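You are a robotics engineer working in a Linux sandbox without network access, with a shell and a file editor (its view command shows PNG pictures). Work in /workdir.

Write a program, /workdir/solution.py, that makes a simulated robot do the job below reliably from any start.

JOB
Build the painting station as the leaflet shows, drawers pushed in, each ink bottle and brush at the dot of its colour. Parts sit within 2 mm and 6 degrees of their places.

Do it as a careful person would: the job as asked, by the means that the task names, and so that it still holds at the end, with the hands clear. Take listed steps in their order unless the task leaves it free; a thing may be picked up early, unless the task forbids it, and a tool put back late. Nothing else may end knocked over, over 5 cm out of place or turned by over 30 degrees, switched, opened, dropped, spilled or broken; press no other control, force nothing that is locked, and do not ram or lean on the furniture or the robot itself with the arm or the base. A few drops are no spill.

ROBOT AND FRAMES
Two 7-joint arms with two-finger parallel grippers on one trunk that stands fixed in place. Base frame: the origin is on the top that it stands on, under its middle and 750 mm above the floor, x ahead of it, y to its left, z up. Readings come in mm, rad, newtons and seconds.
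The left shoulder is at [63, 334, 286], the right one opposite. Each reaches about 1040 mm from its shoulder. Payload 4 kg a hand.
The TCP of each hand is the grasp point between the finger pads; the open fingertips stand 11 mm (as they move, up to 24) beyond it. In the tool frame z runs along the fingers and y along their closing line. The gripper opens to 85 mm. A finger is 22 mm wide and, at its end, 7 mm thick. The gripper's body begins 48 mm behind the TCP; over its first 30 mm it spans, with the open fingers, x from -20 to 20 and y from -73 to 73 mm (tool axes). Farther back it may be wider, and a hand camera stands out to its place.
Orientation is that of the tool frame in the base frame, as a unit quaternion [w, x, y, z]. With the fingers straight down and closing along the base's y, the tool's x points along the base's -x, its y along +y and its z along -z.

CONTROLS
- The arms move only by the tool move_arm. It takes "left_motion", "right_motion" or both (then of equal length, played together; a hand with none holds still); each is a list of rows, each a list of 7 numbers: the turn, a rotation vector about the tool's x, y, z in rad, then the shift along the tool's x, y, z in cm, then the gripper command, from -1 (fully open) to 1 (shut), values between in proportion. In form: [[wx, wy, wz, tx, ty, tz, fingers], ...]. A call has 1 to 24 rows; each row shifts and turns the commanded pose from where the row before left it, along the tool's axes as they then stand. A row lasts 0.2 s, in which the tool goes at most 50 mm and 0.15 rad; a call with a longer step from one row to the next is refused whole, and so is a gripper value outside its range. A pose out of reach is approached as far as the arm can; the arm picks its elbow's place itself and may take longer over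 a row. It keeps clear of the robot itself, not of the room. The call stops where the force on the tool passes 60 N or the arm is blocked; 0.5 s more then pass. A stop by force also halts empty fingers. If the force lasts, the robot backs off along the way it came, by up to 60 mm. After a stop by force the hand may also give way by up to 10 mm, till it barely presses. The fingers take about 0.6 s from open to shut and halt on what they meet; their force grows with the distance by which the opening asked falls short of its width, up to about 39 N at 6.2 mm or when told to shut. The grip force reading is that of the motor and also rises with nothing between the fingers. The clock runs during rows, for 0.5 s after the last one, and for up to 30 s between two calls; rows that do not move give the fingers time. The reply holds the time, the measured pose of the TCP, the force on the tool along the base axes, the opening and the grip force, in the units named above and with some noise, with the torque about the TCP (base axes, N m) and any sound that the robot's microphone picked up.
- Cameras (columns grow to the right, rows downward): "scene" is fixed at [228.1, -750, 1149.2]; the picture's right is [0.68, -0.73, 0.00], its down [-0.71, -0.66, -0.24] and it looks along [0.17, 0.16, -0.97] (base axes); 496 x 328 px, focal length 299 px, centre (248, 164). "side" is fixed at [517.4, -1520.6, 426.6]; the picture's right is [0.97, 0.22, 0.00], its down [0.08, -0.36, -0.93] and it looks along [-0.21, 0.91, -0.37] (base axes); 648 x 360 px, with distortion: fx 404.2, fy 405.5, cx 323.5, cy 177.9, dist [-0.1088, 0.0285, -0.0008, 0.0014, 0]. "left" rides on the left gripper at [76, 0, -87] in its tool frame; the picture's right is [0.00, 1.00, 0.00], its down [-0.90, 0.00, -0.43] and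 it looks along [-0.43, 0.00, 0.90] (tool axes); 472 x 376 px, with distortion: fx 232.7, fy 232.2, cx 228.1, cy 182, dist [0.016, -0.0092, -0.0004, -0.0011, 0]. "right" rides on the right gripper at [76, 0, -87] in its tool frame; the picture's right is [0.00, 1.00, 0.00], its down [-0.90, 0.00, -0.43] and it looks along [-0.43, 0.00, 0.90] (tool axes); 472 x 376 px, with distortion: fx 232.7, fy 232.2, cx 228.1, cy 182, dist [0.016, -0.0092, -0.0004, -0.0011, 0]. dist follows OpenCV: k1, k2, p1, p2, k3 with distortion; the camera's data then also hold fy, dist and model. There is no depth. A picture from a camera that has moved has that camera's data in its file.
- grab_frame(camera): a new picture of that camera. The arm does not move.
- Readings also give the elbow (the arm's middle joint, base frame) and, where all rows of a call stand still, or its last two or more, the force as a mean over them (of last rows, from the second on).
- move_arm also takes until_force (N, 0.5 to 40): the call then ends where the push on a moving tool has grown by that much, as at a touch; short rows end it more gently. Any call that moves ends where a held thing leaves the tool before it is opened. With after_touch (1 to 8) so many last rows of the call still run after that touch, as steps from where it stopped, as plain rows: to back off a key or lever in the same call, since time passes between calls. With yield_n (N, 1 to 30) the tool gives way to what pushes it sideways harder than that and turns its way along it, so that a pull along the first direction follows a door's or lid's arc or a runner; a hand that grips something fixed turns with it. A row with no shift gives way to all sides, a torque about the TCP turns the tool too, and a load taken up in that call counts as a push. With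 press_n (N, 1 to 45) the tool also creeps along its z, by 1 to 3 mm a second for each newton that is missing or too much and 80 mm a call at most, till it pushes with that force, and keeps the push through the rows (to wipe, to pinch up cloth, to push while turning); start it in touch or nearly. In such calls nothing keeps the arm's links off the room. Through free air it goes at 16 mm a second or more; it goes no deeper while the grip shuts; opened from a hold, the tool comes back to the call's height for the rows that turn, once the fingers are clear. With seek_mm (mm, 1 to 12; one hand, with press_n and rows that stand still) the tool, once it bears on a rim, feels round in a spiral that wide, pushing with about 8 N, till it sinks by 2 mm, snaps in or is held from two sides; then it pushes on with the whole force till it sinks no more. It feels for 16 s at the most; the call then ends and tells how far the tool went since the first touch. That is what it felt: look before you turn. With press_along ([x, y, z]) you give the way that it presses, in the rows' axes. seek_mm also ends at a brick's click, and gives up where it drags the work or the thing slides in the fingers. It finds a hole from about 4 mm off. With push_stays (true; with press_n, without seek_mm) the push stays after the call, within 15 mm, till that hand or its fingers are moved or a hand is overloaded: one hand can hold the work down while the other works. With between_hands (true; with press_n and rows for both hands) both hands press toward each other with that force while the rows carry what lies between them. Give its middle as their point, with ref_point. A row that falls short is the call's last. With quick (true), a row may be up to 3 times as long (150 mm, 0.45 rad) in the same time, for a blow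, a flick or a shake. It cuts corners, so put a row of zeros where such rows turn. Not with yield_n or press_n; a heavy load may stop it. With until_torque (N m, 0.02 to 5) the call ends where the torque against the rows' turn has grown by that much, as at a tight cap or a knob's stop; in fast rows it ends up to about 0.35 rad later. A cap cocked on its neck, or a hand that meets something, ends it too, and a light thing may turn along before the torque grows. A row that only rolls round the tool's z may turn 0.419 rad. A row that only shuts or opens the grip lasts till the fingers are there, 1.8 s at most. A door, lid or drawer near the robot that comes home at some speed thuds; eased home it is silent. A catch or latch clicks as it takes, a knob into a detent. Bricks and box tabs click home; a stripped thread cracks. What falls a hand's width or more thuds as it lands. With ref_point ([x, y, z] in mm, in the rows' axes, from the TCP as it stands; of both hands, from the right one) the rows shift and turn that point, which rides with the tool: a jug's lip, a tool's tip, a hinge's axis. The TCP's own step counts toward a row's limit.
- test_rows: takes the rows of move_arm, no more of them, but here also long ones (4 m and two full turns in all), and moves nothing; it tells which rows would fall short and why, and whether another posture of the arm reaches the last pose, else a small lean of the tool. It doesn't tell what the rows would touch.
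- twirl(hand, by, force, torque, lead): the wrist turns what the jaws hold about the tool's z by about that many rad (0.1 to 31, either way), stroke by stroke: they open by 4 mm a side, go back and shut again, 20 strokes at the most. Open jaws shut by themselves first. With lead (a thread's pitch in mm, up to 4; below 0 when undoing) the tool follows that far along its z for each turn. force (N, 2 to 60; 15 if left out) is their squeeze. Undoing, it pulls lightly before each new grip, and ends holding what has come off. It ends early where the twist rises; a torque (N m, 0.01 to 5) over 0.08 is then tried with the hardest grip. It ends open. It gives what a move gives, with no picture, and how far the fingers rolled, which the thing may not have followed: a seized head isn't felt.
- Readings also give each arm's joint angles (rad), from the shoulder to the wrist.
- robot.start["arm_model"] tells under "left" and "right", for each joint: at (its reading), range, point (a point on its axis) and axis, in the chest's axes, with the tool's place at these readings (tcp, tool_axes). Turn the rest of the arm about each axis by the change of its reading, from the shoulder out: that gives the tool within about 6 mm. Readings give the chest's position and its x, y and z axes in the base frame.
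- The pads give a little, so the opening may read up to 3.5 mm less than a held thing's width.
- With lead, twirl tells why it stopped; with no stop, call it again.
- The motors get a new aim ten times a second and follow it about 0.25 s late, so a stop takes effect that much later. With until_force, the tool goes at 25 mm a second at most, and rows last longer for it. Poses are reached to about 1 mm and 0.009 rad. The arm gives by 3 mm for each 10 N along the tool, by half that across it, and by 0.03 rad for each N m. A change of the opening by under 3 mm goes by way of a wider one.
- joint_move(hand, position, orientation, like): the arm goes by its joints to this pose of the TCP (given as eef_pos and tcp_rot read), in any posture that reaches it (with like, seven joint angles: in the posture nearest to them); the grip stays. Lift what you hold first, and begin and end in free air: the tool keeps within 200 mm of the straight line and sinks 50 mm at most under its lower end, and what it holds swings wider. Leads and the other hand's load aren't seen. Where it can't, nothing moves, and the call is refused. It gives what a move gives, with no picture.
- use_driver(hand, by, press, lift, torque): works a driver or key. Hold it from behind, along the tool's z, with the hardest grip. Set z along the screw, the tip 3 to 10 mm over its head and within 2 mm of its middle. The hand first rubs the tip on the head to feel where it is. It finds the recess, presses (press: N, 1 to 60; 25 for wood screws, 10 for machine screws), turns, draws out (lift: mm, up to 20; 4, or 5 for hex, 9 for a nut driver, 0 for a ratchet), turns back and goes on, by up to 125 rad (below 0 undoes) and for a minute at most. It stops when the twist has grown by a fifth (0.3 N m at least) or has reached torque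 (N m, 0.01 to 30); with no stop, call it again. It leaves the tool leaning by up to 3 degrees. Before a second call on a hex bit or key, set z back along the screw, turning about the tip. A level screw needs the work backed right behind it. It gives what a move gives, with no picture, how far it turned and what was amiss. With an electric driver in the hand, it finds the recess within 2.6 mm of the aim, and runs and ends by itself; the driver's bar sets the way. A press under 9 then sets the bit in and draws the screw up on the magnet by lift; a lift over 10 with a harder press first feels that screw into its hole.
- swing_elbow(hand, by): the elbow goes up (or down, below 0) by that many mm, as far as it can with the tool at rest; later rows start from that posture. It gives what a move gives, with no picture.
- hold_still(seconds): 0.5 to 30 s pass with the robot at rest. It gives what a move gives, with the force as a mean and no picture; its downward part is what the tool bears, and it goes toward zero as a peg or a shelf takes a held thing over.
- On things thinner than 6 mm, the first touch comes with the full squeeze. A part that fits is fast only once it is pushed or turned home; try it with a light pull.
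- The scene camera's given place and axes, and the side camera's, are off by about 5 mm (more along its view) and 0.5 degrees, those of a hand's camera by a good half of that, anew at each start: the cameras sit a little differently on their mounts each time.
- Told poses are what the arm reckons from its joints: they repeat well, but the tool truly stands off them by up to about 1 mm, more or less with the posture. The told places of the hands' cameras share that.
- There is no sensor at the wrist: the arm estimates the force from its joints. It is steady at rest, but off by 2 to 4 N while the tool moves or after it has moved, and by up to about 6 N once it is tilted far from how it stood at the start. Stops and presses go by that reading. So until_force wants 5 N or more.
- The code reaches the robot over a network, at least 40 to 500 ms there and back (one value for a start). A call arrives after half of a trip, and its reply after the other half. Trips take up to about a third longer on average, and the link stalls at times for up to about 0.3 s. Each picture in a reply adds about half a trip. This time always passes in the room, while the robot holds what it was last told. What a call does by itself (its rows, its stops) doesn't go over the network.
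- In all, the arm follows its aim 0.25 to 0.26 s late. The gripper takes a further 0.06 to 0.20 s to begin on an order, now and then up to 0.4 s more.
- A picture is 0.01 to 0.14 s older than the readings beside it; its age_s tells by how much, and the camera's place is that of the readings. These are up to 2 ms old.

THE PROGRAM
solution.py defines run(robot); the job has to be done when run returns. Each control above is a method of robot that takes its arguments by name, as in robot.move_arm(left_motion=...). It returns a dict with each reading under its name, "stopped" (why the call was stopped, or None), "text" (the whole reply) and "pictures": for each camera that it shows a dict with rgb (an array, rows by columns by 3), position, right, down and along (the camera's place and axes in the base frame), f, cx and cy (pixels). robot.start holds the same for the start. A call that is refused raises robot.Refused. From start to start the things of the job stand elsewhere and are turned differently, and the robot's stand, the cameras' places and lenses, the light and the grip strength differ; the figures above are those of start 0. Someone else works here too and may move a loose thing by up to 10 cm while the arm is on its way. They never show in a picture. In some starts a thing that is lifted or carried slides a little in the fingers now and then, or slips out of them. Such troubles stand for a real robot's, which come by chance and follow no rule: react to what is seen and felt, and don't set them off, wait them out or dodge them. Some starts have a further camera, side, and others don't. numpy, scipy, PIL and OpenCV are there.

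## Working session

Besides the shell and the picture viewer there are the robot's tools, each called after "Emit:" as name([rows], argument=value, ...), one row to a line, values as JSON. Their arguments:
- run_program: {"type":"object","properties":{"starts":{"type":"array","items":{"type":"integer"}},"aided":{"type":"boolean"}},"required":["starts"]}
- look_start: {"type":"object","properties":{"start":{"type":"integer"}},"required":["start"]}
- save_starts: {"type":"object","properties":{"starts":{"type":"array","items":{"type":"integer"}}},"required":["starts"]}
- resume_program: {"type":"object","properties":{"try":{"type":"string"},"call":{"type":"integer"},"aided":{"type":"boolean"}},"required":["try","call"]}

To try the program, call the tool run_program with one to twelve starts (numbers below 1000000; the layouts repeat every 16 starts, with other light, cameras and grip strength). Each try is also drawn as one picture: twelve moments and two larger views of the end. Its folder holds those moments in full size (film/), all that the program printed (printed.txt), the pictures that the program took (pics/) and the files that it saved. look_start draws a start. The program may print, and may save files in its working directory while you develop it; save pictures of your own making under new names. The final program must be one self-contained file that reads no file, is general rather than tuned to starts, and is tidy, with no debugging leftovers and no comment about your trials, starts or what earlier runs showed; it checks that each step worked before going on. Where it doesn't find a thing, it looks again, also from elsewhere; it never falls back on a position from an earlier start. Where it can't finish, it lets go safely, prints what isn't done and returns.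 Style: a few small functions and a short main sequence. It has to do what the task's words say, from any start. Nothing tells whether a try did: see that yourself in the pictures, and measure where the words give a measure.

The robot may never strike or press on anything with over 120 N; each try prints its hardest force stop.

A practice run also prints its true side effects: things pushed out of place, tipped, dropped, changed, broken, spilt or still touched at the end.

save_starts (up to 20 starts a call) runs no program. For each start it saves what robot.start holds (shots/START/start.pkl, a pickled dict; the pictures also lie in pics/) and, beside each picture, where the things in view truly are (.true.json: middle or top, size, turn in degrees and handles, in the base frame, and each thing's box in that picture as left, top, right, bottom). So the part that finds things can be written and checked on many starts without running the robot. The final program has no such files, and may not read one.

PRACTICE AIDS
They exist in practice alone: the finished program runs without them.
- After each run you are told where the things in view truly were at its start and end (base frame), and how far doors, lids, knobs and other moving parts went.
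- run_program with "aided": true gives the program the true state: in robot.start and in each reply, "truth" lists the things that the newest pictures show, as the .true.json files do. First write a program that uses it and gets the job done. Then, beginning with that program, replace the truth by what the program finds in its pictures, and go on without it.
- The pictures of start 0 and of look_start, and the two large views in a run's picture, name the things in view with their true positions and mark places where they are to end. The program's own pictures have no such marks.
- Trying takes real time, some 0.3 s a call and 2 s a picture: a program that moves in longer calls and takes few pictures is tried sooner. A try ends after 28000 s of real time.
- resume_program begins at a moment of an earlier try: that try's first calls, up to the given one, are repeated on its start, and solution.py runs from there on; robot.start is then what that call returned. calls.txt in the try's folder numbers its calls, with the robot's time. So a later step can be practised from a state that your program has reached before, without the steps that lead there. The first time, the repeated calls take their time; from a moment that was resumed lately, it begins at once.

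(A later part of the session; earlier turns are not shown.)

```bash
cd /workdir && python dev/lg.py 022 brief | cut -c1-4200
```

```text
== 022_start71 ; 12 upr; 19 upr <21 136s DROP: upright f 1.02 [ 219. -575.  119.]> <21 136s upright: dropped> <21 140s search: upright> <25 157s found: [ 195. -547.   28.] [ 0.1  1.  -0. ] err 1> R R <35 287s stopped: stopped in row 8 (right hand): the held thing left the tool; the commanded pose i> <35 287s upright: the arm was stopped (stopped in row 8 (right hand): the held thing left the tool;> <35 290s search: upright> <39 311s found: [ 400. -320.   36.] [-0.  0.  1.] err 0>; 46 upr; 53 dec h(0.2,0.1,2.8;0.1)90; 60 dra R; 70 dra; 76 pos <78 597s DROP: post f 0.38 [ 306. -452.  120.]> <78 597s post: dropped> <78 600s search: post> <82 618s found: [ 301. -428.   43.] [-0. -0.  1.] err 0>; 89 pos; 96 rai; 103 wat; 110 yel; 117 ora <118 823s search: orange bottle> <122 845s found: [ 482. -278.   45.] [0. 0. 1.] err 0> P57 z9 t0/0; 129 pur <131 900s text: heard: thud> <131 902s text: heard: thud, thud> <131 904s DROP: purple bottle f 0.18 [ 472. -832.  127.]> <131 904s purple bottle: dropped> <131 907s search: purple bottle> <143 987s purple bottle: the purple bottle was not found> <143 1020s search: purple bottle> <155 1098s purple bottle: the purple bottle was not found> <155 1131s search: purple bottle> <167 1207s purple bottle: the purple bottle was not found> <167 1240s search: purple bottle> <179 1317s purple bottle: the purple bottle was not found> <179 1351s search: purple bottle> <191 1429s purple bottle: the purple bottle was not found> <191 1463s search: purple bottle> <203 1541s purple bottle: the purple bottle was not found> <203 1574s search: purple bottle> <215 1652s purple bottle: the purple bottle was not found> <215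 1686s GAVE UP: the purple bottle could not be fitted>; 215 tea; 222 red <224 1750s DROP: red brush f 0.25 [ 241. -362.  171.]> <224 1750s red brush: dropped> <224 1754s stopped: stopped in row 1 (right hand): the held thing left the tool; the commanded pose i> <224 1754s red brush: the arm was stopped (stopped in row 1 (right hand): the held thing left the too> <224 1758s search: red brush> <228 1775s found: [ 173. -433.   12.] [-0.6 -0.8 -0. ] err 1> <228 1775s search: red brush> <232 1821s found: [ 173. -433.   12.] [-0.6 -0.8 -0. ] err 1> <232 1821s search: red brush> <236 1851s found: [ 173. -433.   12.] [-0.6 -0.8 -0. ] err 1> <236 1851s red brush: no grip reaches it> <238 1888s put: away> R R <243 1958s slid: [ 0.9  0.1 -2.8] [-0.2  1.3 -0.2] agree 0.77> g(-0,0,0)0 g(-0,0,0)53 g(-0,0,0)50; 251 blu g(0,0,0)59; 258 ins V(-0.6,0.2,-0.8)51 <262 2127s end, real 3323 cpu 792>
== 022_start72 ; 12 upr h(-0.3,0.7,0;0)46; 19 upr <21 144s DROP: upright f 0.96 [ 242. -599.  119.]> <21 144s upright: dropped> <21 148s search: upright> <25 165s found: [ 251. -612.   51.] [0. 0. 1.] err 1> <30 215s slid: [-1.   0.1  1.7] [0.1 2.3 0. ] agree 0.66> h(-1.6,-0,-0.5;-2.9)67; 32 upr <32 222s search: upright> <44 299s found: [ 194. -839.   41.] [-0. -0.  1.] err 2>; 51 dec <53 383s DROP: deck f 0.38 [ 360. -650.  119.]> <53 383s deck: dropped> <53 387s search: deck> <57 406s found: [ 373. -652.   24.] [0.1 0.1 1. ] err 1> <59 424s put: away> R; 68 dra; 74 dra; 80 pos h(-0.4,-0,-0.1;-0.7)43; 87 pos; 94 rai; 101 wat; 108 yel; 115 ora; 122 pur <124 826s DROP: purple bottle f 0.31 [ 414. -851.   86.]> <124 826s purple bottle: dropped> <124 829s search: purple bottle> <128 855s found: [ 427. -872.   44.] [ 0. -0.  1.] err 1>; 135 tea S(-1.3,0.2,3.2)! F h(-0.9,-0.1,0.3;-1.7)50 S(2.2,-0.4,2.9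) <141 953s teal bottle: it did not go in> R <148 1029s slid: [-0.8  0.1  2.2] [-0.4 10.1  0.1] agree 0.78> <148 1029s teal bottle: it has shifted in the fingers> h(-2.0,-0,0.8;-3.7)58 <149 1036s slid: [ 1.1 -0.  -2. ] [  0.4 -10.2  -0. ] agree 0.86> <149 1036s teal bottle: it has shifted in the fingers>; 154 red h(2.7,0.1,-1.4;1.9)84 <158 1092s slid: [-1.9 -0.1  2. ] [-0.1  3.1  0.1] agree 0.86> h(3.6,0.2,-2.2;2.6)76 S(-4.7,0.2,-1.0) V(-0,1.8,0.4)86; 161 blu <163 1128s text: right hand out of reach, approached as far as the arm can: row 5 (row 5: joint 6 at > S(-3.0,0.5,-0) V(1.3,-0.4,0.9)78; 168 ins V(-0.6,1.4,0.3)85 <172 1170s end, real 2170 cpu 436>
== 022_start73 ; 12 upr <14 93s DROP: upright f 0.30 [ 271. -687.   99.]> <14 93s upright: dropped> <14 96s search: upright> <18 111s found: [ 250. -716.   36.] [ 0. -0.  1.] err 1>; 25 upr; 32 upr h(3.0,0.1,-0.7;5.4)60; 39 dec h(-0,-0.1,5.4;0)90; 46 dra <47 301s search: drawer> <51 314s found: [ 298. -813.   24.] [ 0. -0.  1.] err 1> P53 z9 t8/8 P57 z8 t8/8; 57 dra <58 373s search: drawer> <62 387s found: [ 321. -951.   22.] [-0.  -0.2  1. ] err 1> P64 z6 t9/8 R <71 445s slid: [-0.8 -0.2  1.4] [-0.1  4.7 -0.1] agree 0.75> <71 445s drawer: it has shifted in the fingers> R V(0.5,0.7,0)41; 79 pos h(-0.2,-0.1,-0;-0.3)52; 86 pos; 93 rai; 100 wat g(1.1,0.1,0.3)68 g(-0.3,0.3,-0.2)69; 107 yel g(-0.6,-0.1,-0)68 g(-0.7,0.9,-0.5)61 g(0.2,0.2,-0.6)58 g(-0.5,0.2,-0.5)63; 114 ora g(-0.1,-0.4,-0.8)69; 121 pur; 128 tea <130 764s text: heard: thud> <130 767s DROP: teal bottle f 0.79 [ 342. -551.  208.]> <130 767s teal bottle: dropped> <130 770s search: teal bottle> <134 792s found: [ 365. -584.   45.] [-0.  0.  1.] err 0>; 141 red <143 881s DROP: red brush f 0.97 [ 324. -597.  234.]> <143 881s red brush: dropped> <143 883s search: red brush>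 <147 900s found: [ 265. -653.   46.] [-0.6 -0.6 -0.5] err 1> h(-2.0,0.1,3.4;-2.5)77 g(-0,0,0)0 g(-0,0,0)0 g(-0,0,0)39 S(2.0,-0.8,1.3)! g(-0,0,0)46; 154 blu S(-2.5,0.5,0.8); 161 ins V(-1.5,-0.1,-0.3)65 V(-0.8,0,-1.5)83 V(0.1,-0.2,-1.5)81 V(0.1,-1.5,-0.8)79 <165 1034s end, real 1905 cpu 347>
== 022_start74 ; 12 upr; 19 upr h(3.3,0.2,1.8;6.1)68 S(2.0,-0.3,13.1)! F h(-0.5,-0.1,-3.9;-0.9)72 S(1.3,-2.3,0.8) g(1.4,-2.5,0.1)95; 26 upr; 33 dec <35 239s DROP: deck f 0.94 [ 328. -553.  140.]> <35 239s deck: dropped> <35 242s search: deck> <39 263s found: [ 388. -567.   27.] [0.5 0.  0.9] err 1>; 46 dra <48 325s DROP: drawer f 0.79 [ 304. -593.  135.]> <48 325s drawer: dropped> <48 328s search: drawer> <52 353s found: [ 312. -691.   40.] [-0.  0. -1.] err 1> R <55 433s slid: [-2.4  0.4  0.8] [-0.  -2.   0.2] agree 0.88> <57 463s search: drawer> <61 481s found: [ 454. -547.   34.] [-0.7 -0.7  0. ] err 1> P60 z34 t45/45 R <65 539s slid: [-0.8  0.  -0.1] [-0.1 -1.6  0. ] agree 0.88> <66 550s search: drawer> <70 573s found: [ 455. -546.   23.] [-0. -0. -1.] err 1> P61 z38 t45/45 R <73 631s slid: [-1.3  0.2  0.1] [-0.2 -1.8  0.3] agree 0.88> <75 661s search: drawer> <79 678s found: [ 454. -546.   34.] [-0.7 -0.7  0. ] err 1> P62 z34 t45/45 P60 z34 t45/45 R <82 739s slid: [ 8.5 -0.4 -9. ] [-0.3 -2.4 -0. ] agree 0.84> <84 756s search: drawer> <88 774s found: [ 455. -545.   34.] [ 0. -1.  0.] err 0> R <93 830s search: drawer> <97 846s found: [ 456. -546.   24.] [-0. -0. -1.] err 1> P64 z39 t45/45 R <102 932s search: drawer> <106 950s found: [ 452. -547.   34.] [-0.7 -0.7  0. ] err 0> P60 z34 t0/0 R <111 1038s search: drawer> <115 1056s found: [ 453. -547.   34.] [-0. -1.  0.] err 0> P64 z34 t45/45 R <119 1123s slid: [ 5.2 -1.6 -4.9] [-0.5 -0.5 -0.1] agree 0.87> <120 1138s search: drawer> <124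 1153s found: [ 451. -553.   24.] [ 0.  0. -1.] err 1> P63 z39 t45/45 R <129 1268s search: drawer> <133 1285s found: [ 455. -548.   34.] [-0.7 -0.7 -0. ] err 0> R <138 1361s search: drawer> <142 1379s found: [ 453. -548.   35.] [ 0. -1. -0.] err 1> R <145 1448s slid: [ 8.3  0.5 -8.9] [-0.2 -2.5 -0. ] agree 0.79> <146 1451s slid: [ 6.2 -0.  -5.9] [ 0.1 -0.1 -0.3] agree 0.81> <147 1465s search: drawer> <151 1482s found: [ 453. -547.   34.] [ 0. -1. -0.] err 1> P58 z34 t45/45 R <154 1548s slid: [ 4.5  1.3 -4.9] [ 0.1 -2.2 -0.2] agree 0.80> h(-0.6,0.3,-0.3;-0.9)48 <155 1558s slid: [-6.  -0.9  5.1] [-0.5 -0.1 -0.2] agree 0.81> V(-0.8,0.5,0)58; 161 dra R; 171 pos h(0.5,0,-1.4;0.9)27; 178 pos; 185 rai <185 1764s search: rail> <197 1835s found: [ 297. -263.   11.] [-0.   0.2  1. ] err 1>; 204 wat; 211 yel <213 1932s DROP: yellow bottle f 0.89 [ 334. -514.  164.]> <213 1932s yellow bottle: dropped> <213 1935s search: yellow bottle> <217 1950s found: [ 409. -556.   19.] [ 1.  -0.1 -0. ] err 1> <220 2022s slid: [-4.6  0.   6.2] [ 0.1 -4.9  0.1] agree 0.71> <220 2022s yellow bottle: it has shifted in the fingers> g(0.7,1.5,0)0 g(0.7,1.3,0)0 <223 2032s slid: [-0.8  0.   0.7] [ 0.  -1.2  0. ] agree 0.75> g(0.7,1.3,0)22 S(1.0,-0.5,-3.2) S(0.6,0,-2.3) g(0.6,1.6,0.1)0 V(0.7,1.8,0.2)82; 225 ora; 232 pur; 239 tea S(0.5,-0.1,4.0)! F h(-1.4,0,0.3;-2.9)65 S(-0,0.7,3.0) <245 2166s teal bottle: it did not go in> <246 2187s slid: [-2.4  0.1  3.3] [-0.1  3.3 -0. ] agree 0.86>; 250 red; 257 blu; 264 ins V(-0.6,-0.2,-1.5)85 V(-0.8,-0.2,-1.5)87 V(-0.6,0.5,-1.4)87 <268 2302s end, real 4294 cpu 1326>
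== 022_start75 ; 12 upr; 19 upr <21 132s text: heard: thud> <21 136s DROP: upright f 0.55 [ 235. -739.  141.]> <21 136s upright: dropped> <21 139s search: upright> <25 160s found: [ 224. -768.   36.] [-0. -0.  1.] err 1>; 32 upr; 39 dec; 46 dra <47 298s drawer: the fingers met something beside it> <48 305s search: drawer> <52 330s found: [ 344. -900.   23.] [-0.  0.  1.] err 1> V(-0.8,0.3,0)59; 58 dra <59 404s search: drawer> <63 419s found: [ 260. -979.   20.] [-0.  -0.2  1. ] err 1>; 69 pos <74 504s slid: [1.6 0.  0. ] [-0.2  5.7  0. ] agree 0.76> <74 504s post: it has shifted in the fingers> h(-4.7,-0.3,-1.0;-6.4)80 <75 521s slid: [-1.3 -0.1 -0.5] [ 0.3 -5.9 -0.1] agree 0.82> <75 521s post: it has shifted in the fingers> h(0.1,-0.1,0.1;0.1)50; 80 pos <82 568s DROP: post f 0.53 [ 259. -458.  112.]> <82 568s post: dropped> <82 572s search: post> <86 589s found: [ 264. -440.   43.] [-0.  0.  1.] err 1>; 93 rai R g(-0.2,-0.3,-0.1)69; 104 wat; 111 yel; 118 ora; 125 pur R <130 962s search: purple bottle> <134 978s found: [ 403. -620.   19.] [-0. -1. -0.] err 2> P64 z19 t45/45 <136 1060s DROP: purple bottle f 1.02 [ 257. -621.  180.]> <136 1060s purple bottle: dropped> <136 1064s search: purple bottle> <140 1083s found: [ 342. -631.   27.] [ 0.9 -0.3 -0.4] err 1> <141 1120s search: purple bottle> <145 1137s found: [ 342. -631.   27.] [ 0.9 -0.3 -0.4] err 1> P52 z41 t8/15 P62 z40 t10/15 R <148 1215s slid: [ 0.2 -0.  -0.4] [-0.   1.4  0. ] agree 0.77> <150 1262s search: purple bottle> <154 1278s found: [ 402. -616.   19.] [ 0.7  0.7 -0. ] err 1> P57 z19 t45/45 P54 z19 t45/45; 161 tea <162 1382s search: teal bottle> <166 1407s found: [ 420. -832.   45.] [0. 0. 1.] err 1>; 173 red; 180 blu <182 1516s DROP: blue brush f 0.32 [ 202. -400.  186.]> <182 1516s blue brush: dropped> <182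 1519s search: blue brush> <186 1536s found: [ 136. -350.   12.] [-0.5  0.8 -0. ] err ?> <186 1536s search: blue brush> <190 1580s found: [ 136. -350.   12.] [-0.5  0.8 -0. ] err ?> <190 1580s search: blue brush> <194 1594s found: [ 136. -350.   12.] [-0.5  0.8 -0. ] err ?> <194 1594s blue brush: no grip reaches it> <194 1598s search: blue brush> <198 1612s found: [ 135. -350.   11.] [-0.5  0.8 -0. ] err ?> <198 1612s search: blue brush> <202 1626s found: [ 136. -350.   12.] [-0.5  0.8 -0. ] err ?> <202 1626s blue brush: no grip reaches it> <202 1630s search: blue brush> <206 1644s found: [ 136. -350.   12.] [-0.5  0.8 -0. ] err ?> <206 1644s search: blue brush> <210 1658s found: [ 136. -350.   11.] [-0.5  0.8 -0. ] err ?> <210 1658s blue brush: no grip reaches it> <210 1662s search: blue brush> <214 1676s found: [ 136. -350.   12.] [-0.5  0.8 -0. ] err ?> <214 1676s search: blue brush> <218 1690s found: [ 136. -350.   12.] [-0.5  0.8 -0. ] err ?> <218 1690s blue brush: no grip reaches it> <218 1694s search: blue brush> <222 1708s found: [ 136. -350.   12.] [-0.5  0.8 -0. ] err ?> <222 1708s search: blue brush> <226 1751s found: [ 136. -350.   12.] [-0.5  0.8 -0. ] err ?> <226 1751s blue brush: no grip reaches it> <226 1755s search: blue brush> <230 1769s found: [ 136. -350.   12.] [-0.5  0.8 -0. ] err ?> <230 1769s search: blue brush> <234 1783s found: [ 136. -350.   12.] [-0.5  0.8 -0. ] err ?> <234 1783s blue brush: no grip reaches it> <234 1817s search: blue brush> <238 1830s found: [ 136. -350.   12.] [-0.5  0.8 -0. ] err ?> <238 1830s search: blue brush> <242 1874s found: [ 136. -350.   12.] [-0.5  0.8 -0. ] err ?> <242 1874s blue brush: no grip reaches it> <242 1878s GAVE UP: the blue brush could not be fitted>; 242 ins V(-0.7,-0.7,-0.1)29 V(-0.5,-0.4,-0.3)36 <250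 1925s search: blue brush> <254 1943s found: [ 138. -353.   12.] [-0.5  0.8  0. ] err ?>; 254 ins V(-0.8,-0.8,-1.4)83 V(-0.7,-0.4,-1.3)82 V(-0.8,-0.3,0.1)24 V(-0.5,-0.5,0.1)35 <262 2013s search: blue brush> <274 2091s found: [ 136. -350.   12.] [-0.5  0.8  0. ] err ?>; 274 ins V(-0.9,-0.6,-0)28 V(-0.5,-0.8,-0.9)37 <282 2140s search: blue brush> <286 2157s found: [ 136. -350.   12.] [-0.5  0.8 -0. ] err ?> <286 2191s Not done: blue brush> <286 2191s end, real 3644 cpu 975>
== 022_start76 ; 12 upr <14 104s DROP: upright f 0.98 [ 339. -626.  119.]> <14 104s upright: dropped> <14 107s search: upright> <18 128s found: [ 457. -587.   21.] [-0.7 -0.7 -0.2] err 1> R <21 175s upright: it met something on the way down> <21 178s search: upright> <25 196s found: [ 405. -341.   13.] [-0.1  1.   0. ] err 2> <26 229s search: upright> <30 246s found: [ 405. -341.   13.] [-0.1  1.   0. ] err 2> R R; 45 upr <47 376s DROP: upright f 0.22 [ 257. -809.  141.]> <47 376s upright: dropped> <47 380s search: upright> <51 403s found: [ 247. -822.   45.] [-0.2  0.   1. ] err 2> <56 428s slid: [ 0.  -0.  -0.1] [-0.1  1.4 -0.1] agree 0.76>; 58 upr <60 452s DROP: upright f 0.80 [ 283. -556.  142.]> <60 452s upright: dropped> <60 455s search: upright> <64 472s found: [ 391. -505.   12.] [-0.5 -0.9  0. ] err 1> R R; 79 dec; 86 dra R h(1.0,0.1,4.0;4.0)76 <93 688s slid: [-0.3 -0.1  1. ] [0.  2.  0.2] agree 0.78> h(1.1,0.1,1.4;3.8)82 <95 694s slid: [-0.7  0.1  0.6] [-0.1  4.1  0.3] agree 0.85> <95 694s drawer: it has shifted in the fingers>; 99 dra; 105 pos <107 795s DROP: post f 0.71 [ 285. -470.  111.]> <107 795s post: dropped> <107 799s search: post> <111 815s found: [ 278. -488.   32.] [-0.3 -0.9  0. ] err 1> R R <118 989s slid: [ 0.8 -0.2 -0.1] [ 0.1 -2.2 -0.1] agree 0.86>; 126 pos; 133 rai; 140 wat;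 147 yel h(1.3,0.5,0.9;2.6)53 <150 1138s slid: [ 0.8  0.4 18.5] [-0.  -0.6  0. ] agree 0.65> <151 1140s slid: [-0.1 -0.3 11.2] [-1.1  5.6  0.1] agree 0.85> <151 1140s yellow bottle: it has shifted in the fingers>; 156 ora <158 1199s text: heard: thud> <158 1202s DROP: orange bottle f 1.04 [ 313. -594.  209.]> <158 1202s orange bottle: dropped> <158 1205s search: orange bottle> <162 1226s found: [ 239. -632.   20.] [ 0.8  0.5 -0. ] err 1> R R; 177 pur <179 1479s stopped: stopped in row 19 (right hand): the held thing left the tool; the commanded pose > <179 1479s text: heard: thud> <179 1479s purple bottle: the arm was stopped (stopped in row 19 (right hand): the held thing left th> <179 1482s search: purple bottle> <183 1506s found: [ 426. -865.   20.] [ 0.8 -0.6 -0. ] err 1> R <188 1639s search: purple bottle> <192 1658s found: [ 461. -536.   19.] [ 0.7  0.7 -0. ] err 0> <195 1734s slid: [-1.4  0.   1.7] [-0.  2. -0.] agree 0.82>; 199 tea; 206 red <208 1808s text: heard: thud> <208 1811s DROP: red brush f 0.34 [ 261. -319.  286.]> <208 1811s red brush: dropped> <208 1814s search: red brush> <212 1830s found: [ 159. -291.   26.] [ 0.9 -0.1  0.3] err 1> <213 1859s search: red brush> <217 1873s found: [ 159. -291.   26.] [ 0.9 -0.1  0.3] err 1> <218 1889s search: red brush> <222 1903s found: [ 158. -291.   26.] [ 0.9 -0.1  0.3] err 1> <222 1903s red brush: no grip reaches it> <223 1933s search: red brush> <227 1947s found: [ 158. -291.   26.] [ 0.9 -0.1  0.3] err 1> <228 1965s search: red brush> <232 1979s found: [ 158. -291.   26.] [ 0.9 -0.1  0.3] err 1> <232 1979s red brush: no grip reaches it> <233 2009s search: red brush> <237 2023s found: [ 159. -291.   27.] [ 0.9 -0.1  0.3] err 1> <238 2040s search: red brush> <242 2054s found: [ 158. -291.   26.] [ 0.9 -0.1  0.3] err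 1> <242 2054s red brush: no grip reaches it> <243 2085s search: red brush> <247 2099s found: [ 158. -291.   26.] [-0.9  0.1 -0.3] err 1> <249 2141s put: away> R <249 2163s text: right hand out of reach, approached as far as the arm can: row 21 (row 21: joint 6 a> <249 2163s text: right hand out of reach, approached as far as the arm can: row 1 (row 1: joint 6 at > h(1.1,-0.7,3.6;-0.9)26 <250 2174s slid: [-3.5 -0.8  3.4] [ 0.5 14.5  3.5] agree 0.46> <250 2174s red brush: it has shifted in the fingers> <250 2184s put: away> R h(0.7,-0.3,0.6;0.9)24 <251 2207s slid: [3.6 0.4 5.3] [-1.8 23.2 -1.4] agree 0.75> <251 2207s red brush: it has shifted in the fingers> <251 2211s put: away> R <254 2260s search: red brush> <258 2275s found: [ 419. -398.   12.] [-0.  1. -0.] err 1> <259 2317s search: red brush> <263 2337s found: [ 419. -398.   13.] [-0.  1. -0.] err 1> <263 2337s red brush: no grip reaches it> <264 2370s search: red brush> <268 2390s found: [ 419. -398.   13.] [-0.  1. -0.] err 1> <269 2412s search: red brush> <273 2431s found: [ 419. -398.   13.] [-0.  1
== 022_start77 ; 12 upr; 19 upr; 26 upr; 33 dec; 40 dra <42 219s put: away> R R; 54 dra; 60 pos h(-0,-0.1,-0.1;-0)53; 67 pos; 74 rai <76 425s DROP: rail f 0.36 [ 396. -408.   83.]> <76 425s rail: dropped> <76 428s search: rail> <80 443s found: [ 406. -394.   14.] [-0.  0.  1.] err 1>; 87 wat S(1.8,-0.6,0.9)!; 94 yel <96 519s DROP: yellow bottle f 0.35 [ 408. -587.   93.]> <96 519s yellow bottle: dropped> <96 521s search: yellow bottle> <100 544s found: [ 417. -580.   45.] [ 0. -0.  1.] err 1>; 107 ora; 114 pur; 121 tea; 128 red <130 697s text: heard: thud> <130 700s DROP: red brush f 0.76 [ 296. -422.  224.]> <130 700s red brush: dropped> <130 703s search: red brush> <134 717s found: [ 326. -328.   12.] [ 0.3  0.9 -0.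 ] err 1> h(-5.3,-0.5,1.0;-1.9)85 <137 781s slid: [-2.8 -0.4  3. ] [ 0.1 -1.9 -0. ] agree 0.85> h(2.9,0.9,-0.3;1.1)85 <139 788s slid: [ 1.4  0.3 -1.4] [-0.3  1.1 -0.2] agree 0.85> S(0.4,-0.7,-2.2) V(0.9,-0,-0)53; 141 blu S(3.4,-0.2,0.4); 148 ins g(-0.8,0,-1.9)83 V(-0.9,-0.4,-1.6)88 g(-0.7,0.1,-1.9)83 V(-0.9,0,-1.8)86 g(-0.8,0.1,-1.9)83 V(-0.4,0.2,-1.7)88 g(-0.7,0.2,-1.9)83 V(-1.0,-0.1,-1.6)88 V(-1.4,-0.7,-0.7)86 <152 848s end, real 1453 cpu 212>
== 022_start79 ; 12 upr; 19 upr; 26 upr h(3.0,-0.4,1.2;5.6)68; 33 dec <35 200s DROP: deck f 0.95 [ 309. -604.  139.]> <35 200s deck: dropped> <35 204s search: deck> <39 221s found: [ 373. -599.   31.] [0. 0. 1.] err 0>; 46 dra <48 297s DROP: drawer f 0.20 [ 416. -688.   94.]> <48 297s drawer: dropped> <48 301s search: drawer> <52 321s found: [ 419. -688.   23.] [-0.  0.  1.] err 1>; 58 dra; 64 pos h(0.4,0.1,-2.3;0.6)27 S(-0.8,0.2,2.5)! <70 456s post: it did not go in> h(0.2,-0.1,-1.9;0.4)20 S(0.2,0.3,1.9)!; 75 pos <77 499s DROP: post f 0.90 [ 297. -437.  130.]> <77 499s post: dropped> <77 502s search: post> <81 519s found: [ 298. -430.   59.] [-0.  0.  1.] err 1>; 88 rai; 95 wat; 102 yel; 109 ora; 116 pur; 123 tea g(-2.4,-0.3,0.2)83; 130 red; 137 blu S(0.2,2.4,0.8)!; 144 ins V(-0.7,-1.6,-1.4)86 V(-0.4,-0.9,-1.5)82 V(-0.9,-0.4,-1.4)86 V(-1.0,0.2,-1.6)81 <148 867s end, real 1505 cpu 232>
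```

```bash
cd /workdir; ls; wc -l src/*.py
```

```text
dev
pics
runs
shots
solution.py
src
start0
tools.py
v
  174 src/a_geometry.py
  136 src/b_parts.py
  158 src/c_vision.py
  263 src/d_find.py
  121 src/e_arm.py
  179 src/f_plan.py
  439 src/g_job.py
 1470 total
```

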